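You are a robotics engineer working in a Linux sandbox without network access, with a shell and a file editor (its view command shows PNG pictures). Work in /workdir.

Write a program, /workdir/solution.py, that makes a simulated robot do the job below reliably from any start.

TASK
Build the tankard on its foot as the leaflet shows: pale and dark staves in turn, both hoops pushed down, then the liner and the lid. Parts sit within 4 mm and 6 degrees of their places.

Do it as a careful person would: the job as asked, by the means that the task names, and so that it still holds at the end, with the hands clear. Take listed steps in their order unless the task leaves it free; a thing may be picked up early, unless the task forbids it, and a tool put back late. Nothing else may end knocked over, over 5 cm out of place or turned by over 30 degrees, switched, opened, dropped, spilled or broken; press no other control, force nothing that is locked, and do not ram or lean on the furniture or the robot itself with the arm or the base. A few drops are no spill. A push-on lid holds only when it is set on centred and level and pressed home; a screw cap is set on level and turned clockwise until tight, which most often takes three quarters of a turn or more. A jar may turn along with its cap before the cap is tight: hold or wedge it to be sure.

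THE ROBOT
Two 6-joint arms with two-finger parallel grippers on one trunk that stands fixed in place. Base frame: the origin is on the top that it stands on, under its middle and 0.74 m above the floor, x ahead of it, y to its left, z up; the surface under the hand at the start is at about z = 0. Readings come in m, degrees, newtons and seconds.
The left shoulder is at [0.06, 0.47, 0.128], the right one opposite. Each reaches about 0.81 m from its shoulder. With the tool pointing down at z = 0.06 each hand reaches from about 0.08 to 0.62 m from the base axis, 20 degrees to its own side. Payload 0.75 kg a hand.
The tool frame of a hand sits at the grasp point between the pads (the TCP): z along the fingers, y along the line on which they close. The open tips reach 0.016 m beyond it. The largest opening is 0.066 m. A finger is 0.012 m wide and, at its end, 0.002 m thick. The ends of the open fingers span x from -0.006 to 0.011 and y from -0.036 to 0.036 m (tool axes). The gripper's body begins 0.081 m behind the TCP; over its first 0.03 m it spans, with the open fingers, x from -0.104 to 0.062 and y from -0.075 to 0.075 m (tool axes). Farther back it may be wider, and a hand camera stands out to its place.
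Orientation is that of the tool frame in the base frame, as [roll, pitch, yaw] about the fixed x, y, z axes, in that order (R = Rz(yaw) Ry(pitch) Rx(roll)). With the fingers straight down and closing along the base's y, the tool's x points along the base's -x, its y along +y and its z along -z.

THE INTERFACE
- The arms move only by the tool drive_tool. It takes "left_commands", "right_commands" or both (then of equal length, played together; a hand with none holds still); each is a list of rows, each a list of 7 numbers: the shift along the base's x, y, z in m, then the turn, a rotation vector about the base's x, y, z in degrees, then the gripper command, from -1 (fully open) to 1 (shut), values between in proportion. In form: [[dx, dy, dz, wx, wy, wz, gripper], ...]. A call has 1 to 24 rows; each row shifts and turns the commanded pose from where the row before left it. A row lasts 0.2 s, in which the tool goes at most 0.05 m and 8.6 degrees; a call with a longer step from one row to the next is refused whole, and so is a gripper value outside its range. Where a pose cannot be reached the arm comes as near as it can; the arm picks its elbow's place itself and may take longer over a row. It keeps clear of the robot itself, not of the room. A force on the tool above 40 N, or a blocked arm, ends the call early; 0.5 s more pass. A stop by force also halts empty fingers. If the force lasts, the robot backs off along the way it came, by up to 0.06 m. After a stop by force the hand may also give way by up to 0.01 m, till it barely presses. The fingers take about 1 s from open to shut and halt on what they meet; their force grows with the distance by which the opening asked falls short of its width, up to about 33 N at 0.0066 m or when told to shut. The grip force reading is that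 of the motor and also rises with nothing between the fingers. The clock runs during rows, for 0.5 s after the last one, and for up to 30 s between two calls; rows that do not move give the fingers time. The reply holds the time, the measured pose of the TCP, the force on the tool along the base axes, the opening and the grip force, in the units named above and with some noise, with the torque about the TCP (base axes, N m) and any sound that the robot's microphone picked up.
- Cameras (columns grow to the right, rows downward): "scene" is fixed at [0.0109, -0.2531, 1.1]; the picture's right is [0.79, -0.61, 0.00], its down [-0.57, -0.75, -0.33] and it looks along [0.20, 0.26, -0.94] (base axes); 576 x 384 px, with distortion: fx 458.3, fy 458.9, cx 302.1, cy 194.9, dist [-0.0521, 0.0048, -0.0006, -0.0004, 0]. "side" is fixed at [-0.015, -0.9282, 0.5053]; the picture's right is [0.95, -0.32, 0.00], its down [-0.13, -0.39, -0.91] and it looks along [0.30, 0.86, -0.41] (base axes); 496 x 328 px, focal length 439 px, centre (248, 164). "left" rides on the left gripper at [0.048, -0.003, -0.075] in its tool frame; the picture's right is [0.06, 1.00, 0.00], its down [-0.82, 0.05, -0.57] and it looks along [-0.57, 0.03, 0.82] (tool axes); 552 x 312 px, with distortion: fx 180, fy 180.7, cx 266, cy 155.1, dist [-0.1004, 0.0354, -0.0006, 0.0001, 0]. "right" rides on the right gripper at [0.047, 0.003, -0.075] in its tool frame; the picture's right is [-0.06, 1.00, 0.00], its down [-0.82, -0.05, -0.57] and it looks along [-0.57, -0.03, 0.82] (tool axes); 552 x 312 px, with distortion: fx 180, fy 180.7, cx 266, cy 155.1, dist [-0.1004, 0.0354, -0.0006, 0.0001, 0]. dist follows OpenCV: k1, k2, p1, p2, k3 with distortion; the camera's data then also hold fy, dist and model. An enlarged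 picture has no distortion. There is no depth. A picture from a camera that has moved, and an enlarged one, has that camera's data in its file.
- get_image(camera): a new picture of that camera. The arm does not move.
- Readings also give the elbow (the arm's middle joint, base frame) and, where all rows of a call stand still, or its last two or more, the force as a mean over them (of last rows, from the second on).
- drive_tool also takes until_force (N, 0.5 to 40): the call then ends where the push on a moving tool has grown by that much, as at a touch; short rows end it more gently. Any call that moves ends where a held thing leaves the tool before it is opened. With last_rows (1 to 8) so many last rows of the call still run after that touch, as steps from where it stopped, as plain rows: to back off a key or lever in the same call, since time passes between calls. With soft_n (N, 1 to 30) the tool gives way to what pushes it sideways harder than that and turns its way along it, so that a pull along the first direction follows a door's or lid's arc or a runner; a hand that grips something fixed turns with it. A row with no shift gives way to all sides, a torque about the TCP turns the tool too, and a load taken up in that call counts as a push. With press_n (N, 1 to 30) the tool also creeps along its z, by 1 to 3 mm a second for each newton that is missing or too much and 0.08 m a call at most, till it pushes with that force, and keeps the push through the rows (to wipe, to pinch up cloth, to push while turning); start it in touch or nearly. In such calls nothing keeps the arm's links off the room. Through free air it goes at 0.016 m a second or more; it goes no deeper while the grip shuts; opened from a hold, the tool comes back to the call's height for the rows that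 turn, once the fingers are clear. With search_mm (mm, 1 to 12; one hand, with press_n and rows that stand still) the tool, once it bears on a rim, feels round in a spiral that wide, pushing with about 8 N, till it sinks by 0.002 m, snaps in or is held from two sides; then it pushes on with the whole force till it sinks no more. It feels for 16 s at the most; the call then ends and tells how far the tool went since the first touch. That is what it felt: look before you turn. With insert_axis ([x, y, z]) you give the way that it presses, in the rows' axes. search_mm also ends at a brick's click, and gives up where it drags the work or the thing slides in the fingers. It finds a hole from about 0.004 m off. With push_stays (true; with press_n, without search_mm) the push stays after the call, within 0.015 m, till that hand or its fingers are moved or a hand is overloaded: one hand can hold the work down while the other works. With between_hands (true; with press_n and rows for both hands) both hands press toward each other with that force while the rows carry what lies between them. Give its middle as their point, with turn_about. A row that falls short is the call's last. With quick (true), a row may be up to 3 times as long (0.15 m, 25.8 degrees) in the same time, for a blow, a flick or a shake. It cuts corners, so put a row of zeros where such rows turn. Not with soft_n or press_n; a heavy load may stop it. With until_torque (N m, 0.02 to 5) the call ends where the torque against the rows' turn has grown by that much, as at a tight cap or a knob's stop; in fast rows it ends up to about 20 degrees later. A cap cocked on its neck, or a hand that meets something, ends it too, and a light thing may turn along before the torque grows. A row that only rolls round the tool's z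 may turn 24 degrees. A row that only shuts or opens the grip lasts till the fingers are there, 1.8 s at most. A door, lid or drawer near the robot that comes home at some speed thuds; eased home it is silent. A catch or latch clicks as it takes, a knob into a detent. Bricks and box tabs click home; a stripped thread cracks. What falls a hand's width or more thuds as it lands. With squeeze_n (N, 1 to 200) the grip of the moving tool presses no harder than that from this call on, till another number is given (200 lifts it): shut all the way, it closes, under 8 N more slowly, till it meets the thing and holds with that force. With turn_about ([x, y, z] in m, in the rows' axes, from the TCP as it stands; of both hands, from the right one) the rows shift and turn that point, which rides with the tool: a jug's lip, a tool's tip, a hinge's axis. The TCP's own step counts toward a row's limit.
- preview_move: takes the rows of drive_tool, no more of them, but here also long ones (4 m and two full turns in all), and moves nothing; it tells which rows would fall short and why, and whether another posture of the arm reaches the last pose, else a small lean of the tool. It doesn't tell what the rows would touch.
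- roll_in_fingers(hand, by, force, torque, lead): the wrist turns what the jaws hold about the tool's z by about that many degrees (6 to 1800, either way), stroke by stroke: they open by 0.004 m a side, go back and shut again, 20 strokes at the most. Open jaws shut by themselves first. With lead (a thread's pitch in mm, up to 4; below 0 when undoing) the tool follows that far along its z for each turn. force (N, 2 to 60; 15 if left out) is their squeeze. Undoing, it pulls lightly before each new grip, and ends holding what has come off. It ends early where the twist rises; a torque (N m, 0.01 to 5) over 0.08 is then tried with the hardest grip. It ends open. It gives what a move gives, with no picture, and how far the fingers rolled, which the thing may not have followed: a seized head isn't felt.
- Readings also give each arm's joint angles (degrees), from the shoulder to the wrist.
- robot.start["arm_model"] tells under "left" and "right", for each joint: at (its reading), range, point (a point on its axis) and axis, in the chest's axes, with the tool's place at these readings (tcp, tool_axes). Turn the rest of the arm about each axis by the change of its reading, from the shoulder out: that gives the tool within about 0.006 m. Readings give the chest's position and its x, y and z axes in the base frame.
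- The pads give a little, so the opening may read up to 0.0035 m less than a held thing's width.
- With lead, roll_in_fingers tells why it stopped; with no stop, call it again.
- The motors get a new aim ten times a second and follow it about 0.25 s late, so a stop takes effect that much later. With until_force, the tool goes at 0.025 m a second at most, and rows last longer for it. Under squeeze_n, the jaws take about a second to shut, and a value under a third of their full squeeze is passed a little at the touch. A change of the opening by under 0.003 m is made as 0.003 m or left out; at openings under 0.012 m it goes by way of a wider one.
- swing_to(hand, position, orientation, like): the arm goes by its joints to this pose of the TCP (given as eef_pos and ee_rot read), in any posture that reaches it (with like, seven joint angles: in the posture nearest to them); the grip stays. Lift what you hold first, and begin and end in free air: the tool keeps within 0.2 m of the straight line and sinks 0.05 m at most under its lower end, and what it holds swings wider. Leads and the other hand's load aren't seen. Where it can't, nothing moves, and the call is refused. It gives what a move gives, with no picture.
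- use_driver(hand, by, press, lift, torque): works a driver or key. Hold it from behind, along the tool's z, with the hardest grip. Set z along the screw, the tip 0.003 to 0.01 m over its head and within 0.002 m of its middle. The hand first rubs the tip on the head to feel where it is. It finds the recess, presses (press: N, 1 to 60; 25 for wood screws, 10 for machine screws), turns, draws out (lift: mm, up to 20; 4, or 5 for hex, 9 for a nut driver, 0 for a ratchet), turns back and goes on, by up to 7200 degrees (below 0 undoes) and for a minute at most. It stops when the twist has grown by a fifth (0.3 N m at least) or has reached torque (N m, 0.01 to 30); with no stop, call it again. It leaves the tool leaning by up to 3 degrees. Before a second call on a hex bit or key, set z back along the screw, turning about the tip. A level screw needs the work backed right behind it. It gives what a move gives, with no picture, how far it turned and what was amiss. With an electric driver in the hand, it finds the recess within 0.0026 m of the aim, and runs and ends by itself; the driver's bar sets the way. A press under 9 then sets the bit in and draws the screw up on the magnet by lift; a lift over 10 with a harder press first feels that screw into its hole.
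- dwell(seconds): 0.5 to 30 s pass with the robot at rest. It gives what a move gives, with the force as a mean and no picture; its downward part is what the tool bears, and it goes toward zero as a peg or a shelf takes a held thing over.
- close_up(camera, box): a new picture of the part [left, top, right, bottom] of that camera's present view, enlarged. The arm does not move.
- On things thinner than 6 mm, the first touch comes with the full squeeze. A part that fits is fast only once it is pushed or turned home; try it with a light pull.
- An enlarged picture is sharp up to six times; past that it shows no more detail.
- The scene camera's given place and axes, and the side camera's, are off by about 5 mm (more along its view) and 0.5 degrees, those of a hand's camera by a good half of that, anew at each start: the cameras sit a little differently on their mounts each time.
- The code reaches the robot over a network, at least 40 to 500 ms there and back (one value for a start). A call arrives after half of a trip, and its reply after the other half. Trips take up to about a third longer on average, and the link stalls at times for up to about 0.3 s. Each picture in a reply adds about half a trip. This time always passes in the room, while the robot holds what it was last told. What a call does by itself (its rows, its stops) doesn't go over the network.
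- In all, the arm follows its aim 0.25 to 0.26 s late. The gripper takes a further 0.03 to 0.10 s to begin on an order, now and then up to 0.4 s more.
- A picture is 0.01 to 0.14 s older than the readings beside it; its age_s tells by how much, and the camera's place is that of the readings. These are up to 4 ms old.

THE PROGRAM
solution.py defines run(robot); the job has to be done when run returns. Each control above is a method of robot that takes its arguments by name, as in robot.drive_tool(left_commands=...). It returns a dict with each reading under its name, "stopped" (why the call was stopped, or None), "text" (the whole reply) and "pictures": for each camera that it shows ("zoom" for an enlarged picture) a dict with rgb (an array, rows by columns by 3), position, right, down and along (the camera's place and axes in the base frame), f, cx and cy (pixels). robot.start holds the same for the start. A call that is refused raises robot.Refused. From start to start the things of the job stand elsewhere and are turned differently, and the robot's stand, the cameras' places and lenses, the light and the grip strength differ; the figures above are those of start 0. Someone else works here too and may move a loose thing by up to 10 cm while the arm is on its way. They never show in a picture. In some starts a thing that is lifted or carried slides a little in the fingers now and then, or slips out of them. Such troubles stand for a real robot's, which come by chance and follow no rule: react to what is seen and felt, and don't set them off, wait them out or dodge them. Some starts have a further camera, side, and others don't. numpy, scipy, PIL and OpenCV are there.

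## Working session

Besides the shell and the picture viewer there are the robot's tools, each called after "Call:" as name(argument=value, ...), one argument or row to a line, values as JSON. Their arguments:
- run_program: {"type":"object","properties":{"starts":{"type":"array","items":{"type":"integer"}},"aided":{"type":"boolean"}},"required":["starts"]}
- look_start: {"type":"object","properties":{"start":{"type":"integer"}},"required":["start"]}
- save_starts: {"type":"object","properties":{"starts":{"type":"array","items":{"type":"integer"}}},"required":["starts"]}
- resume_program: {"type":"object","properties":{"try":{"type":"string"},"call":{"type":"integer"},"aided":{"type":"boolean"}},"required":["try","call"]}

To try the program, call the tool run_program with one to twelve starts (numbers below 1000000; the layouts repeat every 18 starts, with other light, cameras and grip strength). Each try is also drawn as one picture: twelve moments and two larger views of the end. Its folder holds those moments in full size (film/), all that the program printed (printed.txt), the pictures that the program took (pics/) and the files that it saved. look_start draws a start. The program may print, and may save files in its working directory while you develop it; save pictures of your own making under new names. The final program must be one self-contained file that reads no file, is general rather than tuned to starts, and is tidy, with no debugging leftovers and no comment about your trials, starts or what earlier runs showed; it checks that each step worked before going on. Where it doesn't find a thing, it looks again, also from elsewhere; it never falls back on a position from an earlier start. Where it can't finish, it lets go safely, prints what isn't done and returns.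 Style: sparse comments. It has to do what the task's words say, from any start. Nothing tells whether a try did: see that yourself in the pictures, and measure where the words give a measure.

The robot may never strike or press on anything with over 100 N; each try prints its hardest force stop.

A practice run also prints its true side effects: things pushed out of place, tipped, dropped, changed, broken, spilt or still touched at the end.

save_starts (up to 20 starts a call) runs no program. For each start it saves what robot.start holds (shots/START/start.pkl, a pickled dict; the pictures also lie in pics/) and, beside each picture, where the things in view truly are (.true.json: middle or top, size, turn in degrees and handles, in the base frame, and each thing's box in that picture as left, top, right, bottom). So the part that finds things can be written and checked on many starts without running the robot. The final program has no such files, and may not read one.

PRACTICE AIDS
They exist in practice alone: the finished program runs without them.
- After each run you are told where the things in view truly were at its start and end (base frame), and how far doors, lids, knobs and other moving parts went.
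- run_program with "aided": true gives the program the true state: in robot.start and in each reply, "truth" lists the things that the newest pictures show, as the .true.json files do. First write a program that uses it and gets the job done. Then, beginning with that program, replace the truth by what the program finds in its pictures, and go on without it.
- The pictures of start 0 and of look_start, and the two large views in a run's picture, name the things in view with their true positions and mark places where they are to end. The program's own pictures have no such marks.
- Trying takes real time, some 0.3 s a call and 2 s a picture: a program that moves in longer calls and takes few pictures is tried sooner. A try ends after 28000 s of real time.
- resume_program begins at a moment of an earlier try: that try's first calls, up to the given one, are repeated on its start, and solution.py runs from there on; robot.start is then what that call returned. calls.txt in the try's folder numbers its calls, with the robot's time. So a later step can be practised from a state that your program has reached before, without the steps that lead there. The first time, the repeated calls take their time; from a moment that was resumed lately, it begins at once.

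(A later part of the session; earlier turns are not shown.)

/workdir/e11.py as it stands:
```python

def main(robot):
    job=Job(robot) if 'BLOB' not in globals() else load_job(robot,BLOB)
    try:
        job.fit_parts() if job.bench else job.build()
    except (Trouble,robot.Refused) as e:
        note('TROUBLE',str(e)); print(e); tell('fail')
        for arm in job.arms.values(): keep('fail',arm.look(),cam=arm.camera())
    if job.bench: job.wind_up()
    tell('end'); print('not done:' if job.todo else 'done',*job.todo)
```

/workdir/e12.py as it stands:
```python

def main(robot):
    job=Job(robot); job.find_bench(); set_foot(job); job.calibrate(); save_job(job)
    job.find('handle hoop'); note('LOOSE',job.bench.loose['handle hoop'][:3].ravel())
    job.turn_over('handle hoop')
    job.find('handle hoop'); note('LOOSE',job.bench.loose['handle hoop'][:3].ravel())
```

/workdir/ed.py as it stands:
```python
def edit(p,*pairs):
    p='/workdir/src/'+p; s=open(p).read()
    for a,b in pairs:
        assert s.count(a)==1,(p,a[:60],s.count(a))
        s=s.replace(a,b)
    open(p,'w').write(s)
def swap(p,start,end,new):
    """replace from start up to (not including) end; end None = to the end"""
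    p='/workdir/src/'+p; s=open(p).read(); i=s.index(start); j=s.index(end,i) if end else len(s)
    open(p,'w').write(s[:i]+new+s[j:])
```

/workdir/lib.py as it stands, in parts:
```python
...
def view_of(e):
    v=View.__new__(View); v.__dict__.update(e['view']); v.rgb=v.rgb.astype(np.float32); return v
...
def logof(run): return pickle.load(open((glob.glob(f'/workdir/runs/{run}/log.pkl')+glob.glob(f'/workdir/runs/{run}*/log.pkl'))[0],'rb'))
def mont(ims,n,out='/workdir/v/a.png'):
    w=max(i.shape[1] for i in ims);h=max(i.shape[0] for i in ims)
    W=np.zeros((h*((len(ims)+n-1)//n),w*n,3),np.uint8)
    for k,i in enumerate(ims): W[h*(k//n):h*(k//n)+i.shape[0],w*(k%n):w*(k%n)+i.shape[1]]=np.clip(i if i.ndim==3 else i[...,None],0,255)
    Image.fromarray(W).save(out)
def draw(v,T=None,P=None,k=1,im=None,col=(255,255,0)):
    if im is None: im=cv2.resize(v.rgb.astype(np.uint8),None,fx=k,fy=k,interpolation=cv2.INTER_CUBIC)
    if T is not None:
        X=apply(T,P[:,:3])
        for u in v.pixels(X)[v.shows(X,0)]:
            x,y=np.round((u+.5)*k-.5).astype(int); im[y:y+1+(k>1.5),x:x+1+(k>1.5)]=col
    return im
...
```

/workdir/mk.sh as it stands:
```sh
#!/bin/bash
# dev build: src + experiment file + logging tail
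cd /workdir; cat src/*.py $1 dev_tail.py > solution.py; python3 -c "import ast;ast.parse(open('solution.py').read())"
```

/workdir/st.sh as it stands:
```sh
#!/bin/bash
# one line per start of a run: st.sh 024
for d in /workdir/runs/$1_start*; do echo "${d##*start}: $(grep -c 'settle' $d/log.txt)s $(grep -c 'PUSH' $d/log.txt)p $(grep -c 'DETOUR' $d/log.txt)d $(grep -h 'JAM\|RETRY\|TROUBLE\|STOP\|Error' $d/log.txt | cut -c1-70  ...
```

```bash
cd /workdir; grep -v "SPOT\|settle\| fix " runs/026_start13/log.txt | grep -v "see right [0-9]* 0\.[0-3]" | cut -c1-170; export OMP_NUM_THREADS=1; rm -f v/a.png; python3 -c "
from lib import *
L=[e for e in logof('026_start13') if e['tag'].startswith('hang')]
mont([draw(view_of(e),k=1.3) for e in L],2)"
```

```text
[29] see right 230 0.78 [ 0.04 -1.66  1.35  0.09 -1.32  0.3 ]
[34] see right 77 0.66 [-2.56 -2.21 -1.56 -1.7   2.65  4.45]
[34] LOOSE [-0.99 -0.17  0.02  0.12 -0.17  0.99  0.   -0.36 -0.02 -0.   -1.    0.01]
[34] FLIP 35.82 right 20.00 35.00 [  38.61 -371.26   25.28] [ 154.7  -376.9    67.58]
[37] see right 142 0.72 [ 2.14  2.31 -0.98 -0.13 -0.43  0.08]
[41] width 16.00 [ 0.07 -1.17 -2.63]
[45] TRUTH hang [([0.39, -0.348, 0.092], -172.0, 95)]
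[49] TRUTH tipped [([0.38, -0.358, 0.104], -15.0, 39)]
[52] TRUTH down [([0.372, -0.355, 0.016], -15.0, 28)]
[52] force [5.1 0.1 6.5] [ 2.41 -0.08  1.85]
[55] TRUTH flipped [([0.372, -0.355, 0.016], -15.0, 28)]
[60] see right 260 0.85 [ 0.8  -0.83 -3.44  2.27 -0.6   3.81]
[64] LOOSE [ 0.85  0.27 -0.46  0.08 -0.24  0.96  0.13 -0.36  0.48  0.    0.88  0.02]
```

```bash
cd /workdir && sed -i "/keep('hang'/d; /tell('flipped', name)/d" src/h_parts.py && ./mk.sh e11.py && python3 -m pyflakes solution.py 2>&1 | head
```

```text
python3.13: No module named pyflakes
```

Call:
run_program(
  starts=[49,41,43,44,45,38,42,50,47,48,51,46],
  aided=true,
)

```text
start 49: the program ran to its end; ended at 903 s after 622 calls; force stops 0; side effects: none; picture: runs/027_start49/film.png
truly, at the start (base frame, m): pale stave middle [0.163, 0.155, 0.067], turned -180.0 degrees; pale stave middle [0.208, 0.155, 0.067], turned -180.0 degrees; pale stave middle [0.253, 0.155, 0.067], turned -180.0 degrees; pale stave middle [0.298, 0.155, 0.067], turned -180.0 degrees; pale stave middle [0.343, 0.155, 0.067], turned -180.0 degrees; pale stave middle [0.388, 0.155, 0.067], turned -180.0 degrees; dark stave middle [0.162, -0.135, 0.067], turned 0.0 degrees; dark stave middle [0.207, -0.135, 0.067], turned 0.0 degrees; dark stave middle [0.252, -0.135, 0.067], turned 0.0 degrees; dark stave middle [0.297, -0.135, 0.067], turned 0.0 degrees; dark stave middle [0.342, -0.135, 0.067], turned 0.0 degrees; dark stave middle [0.387, -0.135, 0.067], turned 0.0 degrees; plain hoop middle [0.16, 0.298, 0.008], turned -144.0 degrees; handle hoop middle [0.367, -0.352, 0.036], turned -170.0 degrees; steel liner middle [0.335, 0.309, 0.064], turned -59.0 degrees; tankard lid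 middle [0.389, -0.257, 0.022], turned 164.0 degrees
truly, at the end (base frame, m): pale stave middle [0.25, 0.046, 0.071], turned -150.0 degrees; pale stave middle [0.23, 0.009, 0.071], turned -89.0 degrees; pale stave middle [0.251, -0.026, 0.071], turned -30.0 degrees; pale stave middle [0.292, -0.025, 0.071], turned 31.0 degrees; pale stave middle [0.312, 0.011, 0.071], turned 91.0 degrees; pale stave middle [0.291, 0.046, 0.071], turned 151.0 degrees; dark stave middle [0.235, 0.031, 0.071], turned -120.0 degrees; dark stave middle [0.235, -0.011, 0.071], turned -59.0 degrees; dark stave middle [0.272, -0.031, 0.07], turned 1.0 degrees; dark stave middle [0.307, -0.01, 0.071], turned 61.0 degrees; dark stave middle [0.27, 0.051, 0.071], turned -180.0 degrees; dark stave middle [0.306, 0.032, 0.071], turned 121.0 degrees; plain hoop middle [0.27, 0.01, 0.052], turned 169.0 degrees; handle hoop middle [0.271, -0.01, 0.086], turned -90.0 degrees; steel liner middle [0.272, 0.01, 0.088], turned -101.0 degrees; tankard lid middle [0.273, 0.009, 0.165], turned -165.0 degrees
done

start 41: the program ran to its end; ended at 1518 s after 899 calls; force stops 0; side effects: none; picture: runs/027_start41/film.png
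truly, at the start (base frame, m): pale stave middle [0.262, 0.155, 0.067], turned -180.0 degrees; pale stave middle [0.307, 0.155, 0.067], turned -180.0 degrees; pale stave middle [0.352, 0.155, 0.067], turned -180.0 degrees; pale stave middle [0.397, 0.155, 0.067], turned -180.0 degrees; pale stave middle [0.442, 0.155, 0.067], turned -180.0 degrees; pale stave middle [0.487, 0.155, 0.067], turned -180.0 degrees; dark stave middle [0.263, -0.134, 0.067], turned 0.0 degrees; dark stave middle [0.308, -0.134, 0.067], turned 0.0 degrees; dark stave middle [0.353, -0.134, 0.067], turned 0.0 degrees; dark stave middle [0.398, -0.134, 0.067], turned 0.0 degrees; dark stave middle [0.443, -0.134, 0.067], turned 0.0 degrees; dark stave middle [0.488, -0.134, 0.067], turned 0.0 degrees; plain hoop middle [0.163, 0.057, 0.008], turned -83.0 degrees; handle hoop middle [0.085, -0.165, 0.016], turned -53.0 degrees; steel liner middle [0.089, 0.19, 0.064], turned -109.0 degrees; tankard lid middle [0.435, -0.274, 0.022], turned -46.0 degrees
truly, at the end (base frame, m): pale stave middle [0.351, 0.044, 0.071], turned -150.0 degrees; pale stave middle [0.33, 0.008, 0.071], turned -90.0 degrees; pale stave middle [0.352, -0.027, 0.071], turned -30.0 degrees; pale stave middle [0.392, -0.027, 0.071], turned 31.0 degrees; pale stave middle [0.412, 0.008, 0.071], turned 90.0 degrees; pale stave middle [0.392, 0.044, 0.071], turned 151.0 degrees; dark stave middle [0.336, 0.029, 0.071], turned -120.0 degrees; dark stave middle [0.337, -0.012, 0.071], turned -60.0 degrees; dark stave middle [0.372, -0.032, 0.071], turned 0.0 degrees; dark stave middle [0.371, 0.049, 0.071], turned -179.0 degrees; dark stave middle [0.407, -0.012, 0.071], turned 60.0 degrees; dark stave middle [0.407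, 0.029, 0.071], turned 121.0 degrees; plain hoop middle [0.371, 0.01, 0.052], turned 128.0 degrees; handle hoop middle [0.373, -0.012, 0.083], turned -88.0 degrees; steel liner middle [0.373, 0.008, 0.088], turned -68.0 degrees; tankard lid middle [0.374, 0.006, 0.165], turned -60.0 degrees
done

start 43: the program ran to its end; ended at 999 s after 629 calls; force stops 0; side effects: none; picture: runs/027_start43/film.png
truly, at the start (base frame, m): pale stave middle [0.262, 0.155, 0.067], turned -180.0 degrees; pale stave middle [0.307, 0.155, 0.067], turned -180.0 degrees; pale stave middle [0.352, 0.155, 0.067], turned -180.0 degrees; pale stave middle [0.397, 0.155, 0.067], turned -180.0 degrees; pale stave middle [0.442, 0.155, 0.067], turned -180.0 degrees; pale stave middle [0.487, 0.155, 0.067], turned -180.0 degrees; dark stave middle [0.263, -0.134, 0.067], turned 0.0 degrees; dark stave middle [0.308, -0.134, 0.067], turned 0.0 degrees; dark stave middle [0.353, -0.134, 0.067], turned 0.0 degrees; dark stave middle [0.398, -0.134, 0.067], turned 0.0 degrees; dark stave middle [0.443, -0.134, 0.067], turned 0.0 degrees; dark stave middle [0.488, -0.134, 0.067], turned 0.0 degrees; plain hoop middle [0.329, 0.294, 0.008], turned 133.0 degrees; handle hoop middle [0.114, -0.183, 0.016], turned 22.0 degrees; steel liner middle [0.555, 0.306, 0.064], turned -49.0 degrees; tankard lid middle [0.501, -0.351, 0.022], turned 162.0 degrees
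truly, at the end (base frame, m): pale stave middle [0.35, 0.045, 0.071], turned -150.0 degrees; pale stave middle [0.33, 0.009, 0.071], turned -90.0 degrees; pale stave middle [0.351, -0.026, 0.071], turned -30.0 degrees; pale stave middle [0.392, -0.026, 0.071], turned 31.0 degrees; pale stave middle [0.411, 0.01, 0.071], turned 91.0 degrees; pale stave middle [0.391, 0.045, 0.071], turned 151.0 degrees; dark stave middle [0.335, 0.029, 0.071], turned -121.0 degrees; dark stave middle [0.336, -0.011, 0.071], turned -60.0 degrees; dark stave middle [0.371, -0.032, 0.071], turned 1.0 degrees; dark stave middle [0.371, 0.05, 0.071], turned -179.0 degrees; dark stave middle [0.406, -0.011, 0.071], turned 61.0 degrees; dark stave middle [0.406, 0.03, 0.071], turned 122.0 degrees; plain hoop middle [0.371, 0.01, 0.052], turned 38.0 degrees; handle hoop middle [0.371, -0.011, 0.083], turned -91.0 degrees; steel liner middle [0.371, 0.009, 0.088], turned -87.0 degrees; tankard lid middle [0.371, 0.008, 0.165], turned -153.0 degrees
done

start 44: the program ran to its end; ended at 956 s after 663 calls; force stops 0; side effects: none; picture: runs/027_start44/film.png
truly, at the start (base frame, m): pale stave middle [0.262, 0.155, 0.067], turned -180.0 degrees; pale stave middle [0.307, 0.155, 0.067], turned -180.0 degrees; pale stave middle [0.352, 0.155, 0.067], turned -180.0 degrees; pale stave middle [0.397, 0.155, 0.067], turned -180.0 degrees; pale stave middle [0.442, 0.155, 0.067], turned -180.0 degrees; pale stave middle [0.487, 0.155, 0.067], turned -180.0 degrees; dark stave middle [0.263, -0.134, 0.067], turned 0.0 degrees; dark stave middle [0.308, -0.134, 0.067], turned 0.0 degrees; dark stave middle [0.353, -0.134, 0.067], turned 0.0 degrees; dark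 stave middle [0.398, -0.134, 0.067], turned 0.0 degrees; dark stave middle [0.443, -0.134, 0.067], turned 0.0 degrees; dark stave middle [0.488, -0.134, 0.067], turned 0.0 degrees; plain hoop middle [0.341, 0.265, 0.008], turned -67.0 degrees; handle hoop middle [0.315, -0.252, 0.041], turned -180.0 degrees; steel liner middle [0.535, 0.325, 0.064], turned 128.0 degrees; tankard lid middle [0.481, -0.279, 0.022], turned -97.0 degrees
truly, at the end (base frame, m): pale stave middle [0.35, 0.045, 0.071], turned -150.0 degrees; pale stave middle [0.33, 0.009, 0.071], turned -89.0 degrees; pale stave middle [0.35, -0.026, 0.071], turned -30.0 degrees; pale stave middle [0.391, -0.025, 0.071], turned 30.0 degrees; pale stave middle [0.412, 0.01, 0.071], turned 91.0 degrees; pale stave middle [0.391, 0.045, 0.071], turned 150.0 degrees; dark stave middle [0.335, 0.03, 0.071], turned -120.0 degrees; dark stave middle [0.335, -0.011, 0.071], turned -60.0 degrees; dark stave middle [0.371, -0.031, 0.071], turned 0.0 degrees; dark stave middle [0.37, 0.05, 0.071], turned 180.0 degrees; dark stave middle [0.406, -0.01, 0.071], turned 60.0 degrees; dark stave middle [0.406, 0.03, 0.071], turned 121.0 degrees; plain hoop middle [0.37, 0.01, 0.052], turned 171.0 degrees; handle hoop middle [0.371, -0.011, 0.083], turned -90.0 degrees; steel liner middle [0.371, 0.009, 0.088], turned 101.0 degrees; tankard lid middle [0.372, 0.01, 0.165], turned -67.0 degrees
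done

start 45: the program ran to its end; ended at 255 s after 160 calls; force stops 0; side effects: none; picture: runs/027_start45/film.png
truly, at the start (base frame, m): pale stave middle [0.263, 0.155, 0.067], turned -180.0 degrees; pale stave middle [0.308, 0.155, 0.067], turned -180.0 degrees; pale stave middle [0.353, 0.155, 0.067], turned -180.0 degrees; pale stave middle [0.398, 0.155, 0.067], turned -180.0 degrees; pale stave middle [0.443, 0.155, 0.067], turned -180.0 degrees; pale stave middle [0.488, 0.155, 0.067], turned -180.0 degrees; dark stave middle [0.262, -0.135, 0.067], turned 0.0 degrees; dark stave middle [0.307, -0.135, 0.067], turned 0.0 degrees; dark stave middle [0.352, -0.135, 0.067], turned 0.0 degrees; dark stave middle [0.397, -0.135, 0.067], turned 0.0 degrees; dark stave middle [0.442, -0.135, 0.067], turned 0.0 degrees; dark stave middle [0.487, -0.135, 0.067], turned 0.0 degrees; plain hoop middle [0.208, 0.011, 0.008], turned 24.0 degrees; handle hoop middle [0.117, -0.198, 0.016], turned 122.0 degrees; steel liner middle [0.454, 0.262, 0.064], turned -122.0 degrees; tankard lid middle [0.512, -0.269, 0.022], turned -26.0 degrees
truly, at the end (base frame, m): pale stave middle [0.263, 0.155, 0.067], turned -180.0 degrees; pale stave middle [0.308, 0.155, 0.067], turned -180.0 degrees; pale stave middle [0.353, 0.155, 0.067], turned -180.0 degrees; pale stave middle [0.398, 0.155, 0.067], turned -180.0 degrees; pale stave middle [0.443, 0.155, 0.067], turned -180.0 degrees; pale stave middle [0.391, 0.046, 0.071], turned 150.0 degrees; dark stave middle [0.262, -0.135, 0.067], turned 0.0 degrees; dark stave middle [0.307, -0.135, 0.067], turned 0.0 degrees; dark stave middle [0.354, -0.133, 0.067], turned 0.0 degrees; dark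 stave middle [0.397, -0.135, 0.067], turned 0.0 degrees; dark stave middle [0.442, -0.135, 0.067], turned 0.0 degrees; dark stave middle [0.407, 0.03, 0.071], turned 119.0 degrees; plain hoop middle [0.208, 0.011, 0.008], turned 24.0 degrees; handle hoop middle [0.117, -0.198, 0.016], turned 122.0 degrees; steel liner middle [0.454, 0.262, 0.064], turned -122.0 degrees; tankard lid middle [0.512, -0.269, 0.022], turned -26.0 degrees
no stave stands in the slot at 90 degrees
not done: staves plain hoop handle hoop liner lid

start 38: the program ran to its end; ended at 1065 s after 694 calls; force stops 0; side effects: none; picture: runs/027_start38/film.png
truly, at the start (base frame, m): pale stave middle [0.262, 0.105, 0.067], turned -180.0 degrees; pale stave middle [0.307, 0.105, 0.067], turned -180.0 degrees; pale stave middle [0.352, 0.105, 0.067], turned -180.0 degrees; pale stave middle [0.397, 0.105, 0.067], turned -180.0 degrees; pale stave middle [0.442, 0.105, 0.067], turned -180.0 degrees; pale stave middle [0.487, 0.105, 0.067], turned -180.0 degrees; dark stave middle [0.263, -0.184, 0.067], turned 0.0 degrees; dark stave middle [0.308, -0.184, 0.067], turned 0.0 degrees; dark stave middle [0.353, -0.184, 0.067], turned 0.0 degrees; dark stave middle [0.398, -0.184, 0.067], turned 0.0 degrees; dark stave middle [0.443, -0.184, 0.067], turned 0.0 degrees; dark stave middle [0.488, -0.184, 0.067], turned 0.0 degrees; plain hoop middle [0.254, 0.264, 0.008], turned -172.0 degrees; handle hoop middle [0.217, -0.345, 0.016], turned -12.0 degrees; steel liner middle [0.39, 0.242, 0.064], turned 67.0 degrees; tankard lid middle [0.472, -0.375, 0.022], turned -37.0 degrees
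truly, at the end (base frame, m): pale stave middle [0.351, -0.005, 0.071], turned -150.0 degrees; pale stave middle [0.33, -0.04, 0.071], turned -91.0 degrees; pale stave middle [0.351, -0.075, 0.071], turned -31.0 degrees; pale stave middle [0.392, -0.075, 0.071], turned 30.0 degrees; pale stave middle [0.412, -0.04, 0.071], turned 90.0 degrees; pale stave middle [0.392, -0.005, 0.071], turned 151.0 degrees; dark stave middle [0.336, -0.02, 0.071], turned -121.0 degrees; dark stave middle [0.336, -0.061, 0.071], turned -59.0 degrees; dark stave middle [0.371, -0.081, 0.071], turned 0.0 degrees; dark stave middle [0.407, -0.061, 0.071], turned 60.0 degrees; dark stave middle [0.371, 0.001, 0.071], turned -179.0 degrees; dark stave middle [0.407, -0.02, 0.071], turned 120.0 degrees; plain hoop middle [0.371, -0.039, 0.052], turned 140.0 degrees; handle hoop middle [0.37, -0.06, 0.083], turned -93.0 degrees; steel liner middle [0.372, -0.04, 0.088], turned 56.0 degrees; tankard lid middle [0.372, -0.04, 0.165], turned 8.0 degrees
done

start 42: the program ran to its end; ended at 683 s after 407 calls; force stops 0; side effects: none; picture: runs/027_start42/film.png
truly, at the start (base frame, m): pale stave middle [0.213, 0.155, 0.067], turned -180.0 degrees; pale stave middle [0.258, 0.155, 0.067], turned -180.0 degrees; pale stave middle [0.303, 0.155, 0.067], turned -180.0 degrees; pale stave middle [0.348, 0.155, 0.067], turned -180.0 degrees; pale stave middle [0.393, 0.155, 0.067], turned -180.0 degrees; pale stave middle [0.438, 0.155, 0.067], turned -180.0 degrees; dark stave middle [0.212, -0.135, 0.067], turned 0.0 degrees; dark stave middle [0.257, -0.135, 0.067], turned 0.0 degrees; dark stave middle [0.302, -0.135, 0.067], turned 0.0 degrees; dark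 stave middle [0.347, -0.135, 0.067], turned 0.0 degrees; dark stave middle [0.392, -0.135, 0.067], turned 0.0 degrees; dark stave middle [0.437, -0.135, 0.067], turned 0.0 degrees; plain hoop middle [0.33, 0.261, 0.008], turned -112.0 degrees; handle hoop middle [0.317, -0.391, 0.016], turned 89.0 degrees; steel liner middle [0.095, 0.22, 0.064], turned -64.0 degrees; tankard lid middle [0.099, -0.138, 0.022], turned -152.0 degrees
truly, at the end (base frame, m): pale stave middle [0.3, 0.046, 0.071], turned -150.0 degrees; pale stave middle [0.278, 0.007, 0.071], turned -88.0 degrees; pale stave middle [0.301, -0.027, 0.071], turned -28.0 degrees; pale stave middle [0.342, -0.025, 0.071], turned 31.0 degrees; pale stave middle [0.361, 0.01, 0.071], turned 91.0 degrees; pale stave middle [0.341, 0.046, 0.071], turned 150.0 degrees; dark stave middle [0.257, -0.102, 0.007], turned -93.0 degrees; dark stave middle [0.285, -0.013, 0.071], turned -58.0 degrees; dark stave middle [0.321, -0.032, 0.071], turned 1.0 degrees; dark stave middle [0.356, -0.01, 0.071], turned 61.0 degrees; dark stave middle [0.32, 0.051, 0.071], turned 180.0 degrees; dark stave middle [0.356, 0.031, 0.071], turned 120.0 degrees; plain hoop middle [0.33, 0.261, 0.008], turned -112.0 degrees; handle hoop middle [0.317, -0.391, 0.016], turned 89.0 degrees; steel liner middle [0.095, 0.22, 0.064], turned -64.0 degrees; tankard lid middle [0.099, -0.138, 0.022], turned -152.0 degrees
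no stave stands in the slot at 150 degrees
not done: staves plain hoop handle hoop liner lid

start 50: the program ran to its end; ended at 1179 s after 651 calls; force stops 0; side effects: none; picture: runs/027_start50/film.png
truly, at the start (base frame, m): pale stave middle [0.262, 0.105, 0.067], turned -180.0 degrees; pale stave middle [0.307, 0.105, 0.067], turned -180.0 degrees; pale stave middle [0.352, 0.105, 0.067], turned -180.0 degrees; pale stave middle [0.397, 0.105, 0.067], turned -180.0 degrees; pale stave middle [0.442, 0.105, 0.067], turned -180.0 degrees; pale stave middle [0.487, 0.105, 0.067], turned -180.0 degrees; dark stave middle [0.263, -0.184, 0.067], turned 0.0 degrees; dark stave middle [0.308, -0.184, 0.067], turned 0.0 degrees; dark stave middle [0.353, -0.184, 0.067], turned 0.0 degrees; dark stave middle [0.398, -0.184, 0.067], turned 0.0 degrees; dark stave middle [0.443, -0.184, 0.067], turned 0.0 degrees; dark stave middle [0.488, -0.184, 0.067], turned 0.0 degrees; plain hoop middle [0.177, 0.205, 0.008], turned 145.0 degrees; handle hoop middle [0.315, -0.302, 0.041], turned -180.0 degrees; steel liner middle [0.379, 0.204, 0.064], turned 126.0 degrees; tankard lid middle [0.459, -0.358, 0.022], turned 55.0 degrees
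truly, at the end (base frame, m): pale stave middle [0.35, -0.006, 0.071], turned -149.0 degrees; pale stave middle [0.33, -0.042, 0.071], turned -88.0 degrees; pale stave middle [0.352, -0.077, 0.071], turned -29.0 degrees; pale stave middle [0.393, -0.076, 0.071], turned 31.0 degrees; pale stave middle [0.412, -0.04, 0.071], turned 91.0 degrees; pale stave middle [0.391, -0.005, 0.071], turned 152.0 degrees; dark stave middle [0.335, -0.021, 0.071], turned -120.0 degrees; dark stave middle [0.336, -0.063, 0.071], turned -58.0 degrees; dark stave middle [0.372, -0.082, 0.071], turned 1.0 degrees; dark stave middle [0.407, -0.06, 0.071], turned 61.0 degrees; dark stave middle [0.371, 0.0, 0.071], turned -179.0 degrees; dark stave middle [0.407, -0.02, 0.071], turned 121.0 degrees; plain hoop middle [0.371, -0.04, 0.052], turned 133.0 degrees; handle hoop middle [0.371, -0.061, 0.084], turned -91.0 degrees; steel liner middle [0.372, -0.041, 0.088], turned 106.0 degrees; tankard lid middle [0.373, -0.042, 0.165], turned 86.0 degrees
done

start 47: the program ran to its end; ended at 155 s after 93 calls; force stops 0; side effects: none; picture: runs/027_start47/film.png
truly, at the start (base frame, m): pale stave middle [0.263, 0.155, 0.067], turned -180.0 degrees; pale stave middle [0.308, 0.155, 0.067], turned -180.0 degrees; pale stave middle [0.353, 0.155, 0.067], turned -180.0 degrees; pale stave middle [0.398, 0.155, 0.067], turned -180.0 degrees; pale stave middle [0.443, 0.155, 0.067], turned -180.0 degrees; pale stave middle [0.488, 0.155, 0.067], turned -180.0 degrees; dark stave middle [0.262, -0.135, 0.067], turned 0.0 degrees; dark stave middle [0.307, -0.135, 0.067], turned 0.0 degrees; dark stave middle [0.352, -0.135, 0.067], turned 0.0 degrees;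 dark stave middle [0.397, -0.135, 0.067], turned 0.0 degrees; dark stave middle [0.442, -0.135, 0.067], turned 0.0 degrees; dark stave middle [0.487, -0.135, 0.067], turned 0.0 degrees; plain hoop middle [0.325, 0.263, 0.008], turned -100.0 degrees; handle hoop middle [0.165, -0.293, 0.016], turned 3.0 degrees; steel liner middle [0.215, 0.082, 0.064], turned -148.0 degrees; tankard lid middle [0.536, -0.316, 0.022], turned -24.0 degrees
truly, at the end (base frame, m): pale stave middle [0.263, 0.155, 0.067], turned -180.0 degrees; pale stave middle [0.308, 0.155, 0.067], turned -180.0 degrees; pale stave middle [0.353, 0.155, 0.067], turned -180.0 degrees; pale stave middle [0.398, 0.155, 0.067], turned -180.0 degrees; pale stave middle [0.443, 0.155, 0.067], turned -180.0 degrees; pale stave middle [0.392, 0.045, 0.071], turned 150.0 degrees; dark stave middle [0.262, -0.135, 0.067], turned 0.0 degrees; dark stave middle [0.307, -0.135, 0.067], turned 0.0 degrees; dark stave middle [0.352, -0.135, 0.067], turned 0.0 degrees; dark stave middle [0.397, -0.135, 0.067], turned 0.0 degrees; dark stave middle [0.442, -0.135, 0.067], turned 0.0 degrees; dark stave middle [0.407, 0.029, 0.071], turned 119.0 degrees; plain hoop middle [0.325, 0.263, 0.008], turned -100.0 degrees; handle hoop middle [0.165, -0.293, 0.016], turned 3.0 degrees; steel liner middle [0.215, 0.082, 0.064], turned -148.0 degrees; tankard lid middle [0.536, -0.316, 0.022], turned -24.0 degrees
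the right arm cannot reach
not done: staves plain hoop handle hoop liner lid

start 48: the program ran to its end; ended at 578 s after 384 calls; force stops 0; side effects: none; picture: runs/027_start48/film.png
truly, at the start (base frame, m): pale stave middle [0.263, 0.155, 0.067], turned -180.0 degrees; pale stave middle [0.308, 0.155, 0.067], turned -180.0 degrees; pale stave middle [0.353, 0.155, 0.067], turned -180.0 degrees; pale stave middle [0.398, 0.155, 0.067], turned -180.0 degrees; pale stave middle [0.443, 0.155, 0.067], turned -180.0 degrees; pale stave middle [0.488, 0.155, 0.067], turned -180.0 degrees; dark stave middle [0.262, -0.135, 0.067], turned 0.0 degrees; dark stave middle [0.307, -0.135, 0.067], turned 0.0 degrees; dark stave middle [0.352, -0.135, 0.067], turned 0.0 degrees; dark stave middle [0.397, -0.135, 0.067], turned 0.0 degrees; dark stave middle [0.442, -0.135, 0.067], turned 0.0 degrees; dark stave middle [0.487, -0.135, 0.067], turned 0.0 degrees; plain hoop middle [0.437, 0.282, 0.008], turned 114.0 degrees; handle hoop middle [0.22, -0.262, 0.016], turned -50.0 degrees; steel liner middle [0.573, 0.294, 0.064], turned -142.0 degrees; tankard lid middle [0.553, -0.304, 0.022], turned -141.0 degrees
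truly, at the end (base frame, m): pale stave middle [0.355, 0.044, 0.08], turned -152.0 degrees; pale stave middle [0.333, 0.007, 0.08], turned -90.0 degrees; pale stave middle [0.353, -0.028, 0.076], turned -30.0 degrees; pale stave middle [0.395, -0.029, 0.072], turned 30.0 degrees; pale stave middle [0.416, 0.007, 0.072], turned 89.0 degrees; pale stave middle [0.396, 0.043, 0.076], turned 148.0 degrees; dark stave middle [0.338, 0.027, 0.08], turned -120.0 degrees; dark stave middle [0.338, -0.014, 0.078], turned -60.0 degrees; dark stave middle [0.376, 0.049, 0.078], turned 178.0 degrees; dark stave middle [0.373, -0.033, 0.074], turned 0.0 degrees; dark stave middle [0.41, -0.014, 0.072], turned 59.0 degrees; dark stave middle [0.41, 0.028, 0.074], turned 118.0 degrees; plain hoop middle [0.437, 0.282, 0.008], turned 114.0 degrees; handle hoop middle [0.22, -0.262, 0.016], turned -50.0 degrees; steel liner middle [0.573, 0.294, 0.064], turned -142.0 degrees; tankard lid middle [0.553, -0.304, 0.022], turned -141.0 degrees
no stave stands in the slot at 150 degrees
not done: staves plain hoop handle hoop liner lid

start 51: the program ran to its end; ended at 1278 s after 810 calls; force stops 0; side effects: none; picture: runs/027_start51/film.png
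truly, at the start (base frame, m): pale stave middle [0.213, 0.155, 0.067], turned -180.0 degrees; pale stave middle [0.258, 0.155, 0.067], turned -180.0 degrees; pale stave middle [0.303, 0.155, 0.067], turned -180.0 degrees; pale stave middle [0.348, 0.155, 0.067], turned -180.0 degrees; pale stave middle [0.393, 0.155, 0.067], turned -180.0 degrees; pale stave middle [0.438, 0.155, 0.067], turned -180.0 degrees; dark stave middle [0.212, -0.135, 0.067], turned 0.0 degrees; dark stave middle [0.257, -0.135, 0.067], turned 0.0 degrees; dark stave middle [0.302, -0.135, 0.067], turned 0.0 degrees; dark stave middle [0.347, -0.135, 0.067], turned 0.0 degrees; dark stave middle [0.392, -0.135, 0.067], turned 0.0 degrees; dark stave middle [0.437, -0.135, 0.067], turned 0.0 degrees; plain hoop middle [0.496, 0.305, 0.008], turned -117.0 degrees; handle hoop middle [0.147, -0.257, 0.016], turned 134.0 degrees; steel liner middle [0.261, 0.299, 0.064], turned 19.0 degrees; tankard lid middle [0.448, -0.291, 0.022], turned -25.0 degrees
truly, at the end (base frame, m): pale stave middle [0.3, 0.042, 0.071], turned -149.0 degrees; pale stave middle [0.281, 0.006, 0.071], turned -89.0 degrees; pale stave middle [0.302, -0.029, 0.071], turned -29.0 degrees; pale stave middle [0.342, -0.028, 0.071], turned 31.0 degrees; pale stave middle [0.362, 0.007, 0.071], turned 92.0 degrees; pale stave middle [0.341, 0.042, 0.071], turned 151.0 degrees; dark stave middle [0.285, 0.027, 0.071], turned -119.0 degrees; dark stave middle [0.287, -0.015, 0.071], turned -59.0 degrees; dark stave middle [0.322, -0.034, 0.071], turned 1.0 degrees; dark stave middle [0.357, -0.013, 0.071], turned 61.0 degrees; dark stave middle [0.321, 0.048, 0.071], turned -179.0 degrees; dark stave middle [0.357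, 0.028, 0.071], turned 122.0 degrees; plain hoop middle [0.322, 0.008, 0.052], turned -130.0 degrees; handle hoop middle [0.322, -0.014, 0.083], turned -91.0 degrees; steel liner middle [0.322, 0.006, 0.088], turned 19.0 degrees; tankard lid middle [0.323, 0.002, 0.165], turned 7.0 degrees
done

start 46: the program ran to its end; ended at 1069 s after 707 calls; force stops 0; side effects: none; picture: runs/027_start46/film.png
truly, at the start (base frame, m): pale stave middle [0.262, 0.105, 0.067], turned -180.0 degrees; pale stave middle [0.307, 0.105, 0.067], turned -180.0 degrees; pale stave middle [0.352, 0.105, 0.067], turned -180.0 degrees; pale stave middle [0.397, 0.105, 0.067], turned -180.0 degrees; pale stave middle [0.442, 0.105, 0.067], turned -180.0 degrees; pale stave middle [0.487, 0.105, 0.067], turned -180.0 degrees; dark stave middle [0.263, -0.184, 0.067], turned 0.0 degrees; dark stave middle [0.308, -0.184, 0.067], turned 0.0 degrees; dark stave middle [0.353, -0.184, 0.067], turned 0.0 degrees; dark stave middle [0.398, -0.184, 0.067], turned 0.0 degrees; dark stave middle [0.443, -0.184, 0.067], turned 0.0 degrees; dark stave middle [0.488, -0.184, 0.067], turned 0.0 degrees; plain hoop middle [0.38, 0.216, 0.008], turned 117.0 degrees; handle hoop middle [0.315, -0.302, 0.041], turned -180.0 degrees; steel liner middle [0.18, 0.028, 0.064], turned 44.0 degrees; tankard lid middle [0.535, -0.321, 0.022], turned 122.0 degrees
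truly, at the end (base frame, m): pale stave middle [0.351, -0.005, 0.071], turned -150.0 degrees; pale stave middle [0.33, -0.041, 0.071], turned -89.0 degrees; pale stave middle [0.351, -0.076, 0.071], turned -30.0 degrees; pale stave middle [0.392, -0.076, 0.071], turned 31.0 degrees; pale stave middle [0.412, -0.041, 0.071], turned 89.0 degrees; pale stave middle [0.392, -0.005, 0.071], turned 151.0 degrees; dark stave middle [0.336, -0.02, 0.071], turned -120.0 degrees; dark stave middle [0.336, -0.061, 0.071], turned -60.0 degrees; dark stave middle [0.371, -0.082, 0.071], turned 0.0 degrees; dark stave middle [0.406, -0.061, 0.071], turned 60.0 degrees; dark stave middle [0.371, 0.0, 0.071], turned -180.0 degrees; dark stave middle [0.407, -0.02, 0.071], turned 121.0 degrees; plain hoop middle [0.37, -0.04, 0.052], turned 59.0 degrees; handle hoop middle [0.372, -0.061, 0.083], turned -90.0 degrees; steel liner middle [0.372, -0.041, 0.088], turned 78.0 degrees; tankard lid middle [0.373, -0.042, 0.165], turned 138.0 degrees
done
```

```bash
cd /workdir; ./st.sh 027 | cut -c1-330; for n in 45 47; do echo == $n; tail -32 runs/027_start$n/log.txt | cut -c1-140; done
```

```text
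38: 113s 2p 1d   end 12 71 tilt 1 | plain [ 1. 1. 52.] 1 | handle [ 0. -20. 83.] 5 -93 | steel [ 2. 0. 88.] 0 | tankard [ 2. 0. 165.] 0
41: 132s 7p 0d [610] RETRY liner it does not go in;  end 12 71 tilt 2 | plain [ 1. 0. 52.] 0 | handle [ 3. -22. 83.] 5 -88 | steel [ 3. -2. 88.] 1 | tankard [ 4. -4. 165.] 1
42: 64s 0p 1d [360] RETRY 150 it does not go in;[377] RETRY 150 the fingers missed it;[385] RETRY 150 the fingers missed it;[393] RETRY 150 the fingers missed it;[401] RETRY 150 the fingers missed it;[401] TROUBLE no stave stands in the slot at 150 degrees;  fail 11 71 tilt 0
 end 11 71 tilt 0
43: 74s 2p 0d   end 12 71 tilt 1 | plain [ 1. 0. 52.] 1 | handle [ 1. -21. 83.] 5 -91 | steel [ 1. -1. 88.] 0 | tankard [ 1. -2. 165.] 0
44: 91s 2p 0d [396] RETRY plain hoop the plain hoop has been moved;  end 12 71 tilt 1 | plain [ 0. 0. 52.] 1 | handle [ 1. -21. 83.] 4 -90 | steel [ 1. -1. 88.] 0 | tankard [ 2. 0. 165.] 0
45: 26s 0p 0d [105] RETRY 90 the right arm cannot reach;[119] RETRY 90 the right arm cannot reach;[129] RETRY 90 the right arm cannot reach;[141] RETRY 90 the right arm cannot reach;[151] RETRY 90 the right arm cannot reach;[154] TROUBLE no stave stands in the slot at 90 degrees;  fail 2 71 tilt 0
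 end 2 71 tilt 0
46: 99s 2p 1d [372] RETRY plain hoop the plain hoop has been moved;[541] STOP drive_tool stopped in row 6 (left hand): the held thing lef;[541] RETRY liner it slipped out of the fingers;  end 12 71 tilt 2 | plain [ 0. 0. 52.] 0 | handle [ 2. -21. 83.] 4 -90 | steel [ 2. -1. 88.] 0 | tankard [ 3. -2. 165.] 0
47: 8s 0p 0d [89] TROUBLE the right arm cannot reach;  fail 2 71 tilt 0
 end 2 71 tilt 0
48: 64s 0p 1d [379] TROUBLE no stave stands in the slot at 150 degrees;  fail 12 80 tilt 8
 end 12 80 tilt 8
49: 84s 2p 1d   end 12 71 tilt 1 | plain [ 0. 0. 52.] 1 | handle [ 1. -20. 86.] 3 -90 | steel [ 2. 0. 88.] 0 | tankard [ 3. -1. 165.] 0
50: 93s 2p 0d   end 12 71 tilt 2 | plain [ 1. 0. 52.] 1 | handle [ 1. -21. 84.] 5 -91 | steel [ 2. -1. 88.] 0 | tankard [ 3. -2. 165.] 0
51: 123s 7p 1d   end 12 71 tilt 3 | plain [ 2. -2. 52.] 1 | handle [ 2. -24. 83.] 6 -91 | steel [ 2. -4. 88.] 2 | tankard [ 3. -8. 165.] 2
== 45
[92] entry [-0.98  1.1  -7.92] [0.57 0.58 0.4 ]
[93] seat [-0.29 -0.18  0.45 -0.09  0.04 -0.35] [ 15.4 -20.6   4.8]
[96] see left 120 0.88 [ 0.39 -0.08 -0.02  0.02 -0.04 -1.35]
[96] PLAN 90 (-1, 2) [('right', 90, 30)]
[101] fix right (314, 0.83) [ 0.76 -0.32  0.16  0.19  0.01 -0.  ]
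[103] settle [ 0.52 -0.94  0.  ] -1.94 [-0.09  0.02  0.28 -0.12 -0.42 -0.02] [1 1 1 1 1 1]
[104] width 7.80 [ 0.94 -0.42 -1.58]
[105] RETRY 90 the right arm cannot reach
[111] fix right (289, 0.75) [ 0.28 -0.07  0.15  0.02 -0.    0.02]
[113] settle [-1.36 -0.41 -0.  ] 0.58 [ 0.01 -0.32  0.43 -0.15 -0.08  0.05] [1 1 1 1 1 1]
[114] settle [ 1.56 -0.8   0.  ] -1.45 [ 0.02  0.18 -0.17 -0.3  -0.28 -0.13] [0 1 1 0 1 0]
[115] settle [ 1.55 -0.71  0.  ] -2.85 [ 0.02  0.19  0.08 -0.31 -0.53 -0.36] [0 1 1 0 1 0]
[116] settle [ 0.44 -1.33  0.  ] -0.78 [ 0.06  0.22 -0.33 -0.51  0.19 -0.36] [0 1 1 0 1 0]
[117] settle [ 0.57 -0.6   0.  ] -0.73 [-0.    0.    0.05 -0.19 -0.22 -0.14] [1 0 0 1 0 1]
[118] width 7.80 [ 0.43  0.   -0.35]
[119] RETRY 90 the right arm cannot reach
[125] fix right (291, 0.76) [ 0.01 -0.03 -0.07  0.02 -0.   -0.01]
[127] settle [-0.13 -0.08 -0.  ] 0.06 [ 0.03  0.22 -0.35 -0.06  0.39  0.19] [1 1 1 1 1 1]
[128] width 7.80 [-0.07 -0.18  0.32]
[129] RETRY 90 the right arm cannot reach
[135] fix right (297, 0.79) [-0.16  0.13 -0.11 -0.02 -0.03 -0.02]
[137] settle [-0.31 -1.45  0.  ] -3.90 [-0.09  0.15  0.49 -0.27 -0.41 -0.2 ] [1 1 1 1 1 1]
[138] settle [-0.3 -0.1  0. ] -2.46 [-0.05 -0.3   0.94 -0.   -0.89 -0.09] [1 0 0 1 0 1]
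[140] width 7.80 [-0.59 -0.06 -1.9 ]
[141] RETRY 90 the right arm cannot reach
[147] fix right (297, 0.77) [ 0.17  0.12  0.1  -0.   -0.02  0.02]
[149] settle [-0.96 -0.75  0.  ] -0.34 [-0.06 -0.06  0.21 -0.08  0.07 -0.37] [1 1 1 1 1 1]
[150] width 7.80 [-0.21 -1.22 -0.57]
[151] RETRY 90 the right arm cannot reach
[154] TROUBLE no stave stands in the slot at 90 degrees
[155] TRUTH fail 2 staves [29. 28. 71.] zmax 71.00 tilt 0
[160] TRUTH end 2 staves [29. 28. 71.] zmax 71.00 tilt 0
== 47
[49] see left 101 0.86 [ 0.22 -0.15  0.13 -0.39  0.18  0.22]
[51] settle [ 0.07 -0.07  0.  ] -0.11 [-0.02  0.08 -0.13  0.05  0.1  -0.12] [1 1 1 1 1 1]
[52] width 7.80 [ 0.19 -0.   -0.71]
[54] see left 96 0.96 [ 0.17 -0.08  0.61 -0.38  0.18  0.07]
[56] see left 131 0.89 [ 0.29 -0.82  1.03 -0.02  0.43  0.84]
[57] fix left (518, 0.88) [-0.11 -0.55  0.57 -0.04 -0.03 -0.04]
[59] settle [ 0.55 -0.77  0.  ] 7.17 [ 0.08 -0.01  0.2  -0.36 -0.27  0.53] [1 1 1 1 1 1]
[60] settle [-0.17 -0.25  0.  ] 6.87 [-0.01  0.19 -0.14  0.07  0.14 -0.66] [1 0 0 1 0 1]
[61] entry [-0.89 -0.06 -6.38] [0.45 0.6  0.62]
[62] see left 128 0.85 [ 0.57 -1.19 -0.18 -0.11 -0.01 -0.05]
[63] fix left (462, 0.84) [ 0.22  0.39  0.04 -0.05  0.03 -0.03]
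[63] entry [ 0.5  -0.48 -6.58] [0.4  0.51 0.61]
[64] seat [-0.6  -0.99  0.22 -0.12 -0.21 -0.08] [ 13.8 -17.9   3.7]
[67] see left 124 0.75 [ 0.71 -2.18 -0.35  0.11 -0.07 -0.51]
[67] PLAN 60 (1, 5) [('left', 60, 5)]
[70] fix left (152, 0.85) [-1.49 -1.21 -0.7   0.33 -0.06  0.28]
[72] settle [-0.59 -0.11 -0.  ] 1.18 [-0.02  0.1  -0.41  0.03  0.57  0.09] [1 1 1 1 1 1]
[73] width 7.80 [-0.29 -0.43  0.49]
[76] see left 121 0.85 [ 0.23 -0.67  0.59 -0.14 -0.07 -0.24]
[77] fix left (602, 0.86) [-0.19 -0.26  0.8   0.01  0.11  0.  ]
[79] settle [ 0.16 -0.74  0.  ] 7.90 [-0.03 -0.21  0.4  -0.08 -0.33  0.05] [1 1 1 1 1 1]
[80] settle [-0.34 -0.47  0.  ] 7.80 [-0.04  0.01  0.02 -0.01  0.05 -0.04] [1 0 0 1 0 1]
[81] entry [-1.04  0.63 -5.69] [0.47 0.41 0.24]
[82] see left 118 0.84 [ 0.05 -0.76 -0.18 -0.07  0.06 -0.03]
[83] fix left (506, 0.82) [-0.36  0.37 -0.04 -0.01  0.02  0.  ]
[83] entry [ 0.09  0.49 -5.92] [0.4  0.4  0.21]
[84] seat [-0.4  -0.85  0.03 -0.14  0.12  0.12] [ 17.6 -22.9   6. ]
[87] see left 136 0.86 [-0.09 -1.51 -0.23  0.    0.03 -0.03]
[87] PLAN 90 (-1, 3) [('right', 90, 30)]
[89] TROUBLE the right arm cannot reach
[90] TRUTH fail 2 staves [29.5 27.  71. ] zmax 71.00 tilt 0
[93] TRUTH end 2 staves [29.5 27.  71. ] zmax 71.00 tilt 0
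```

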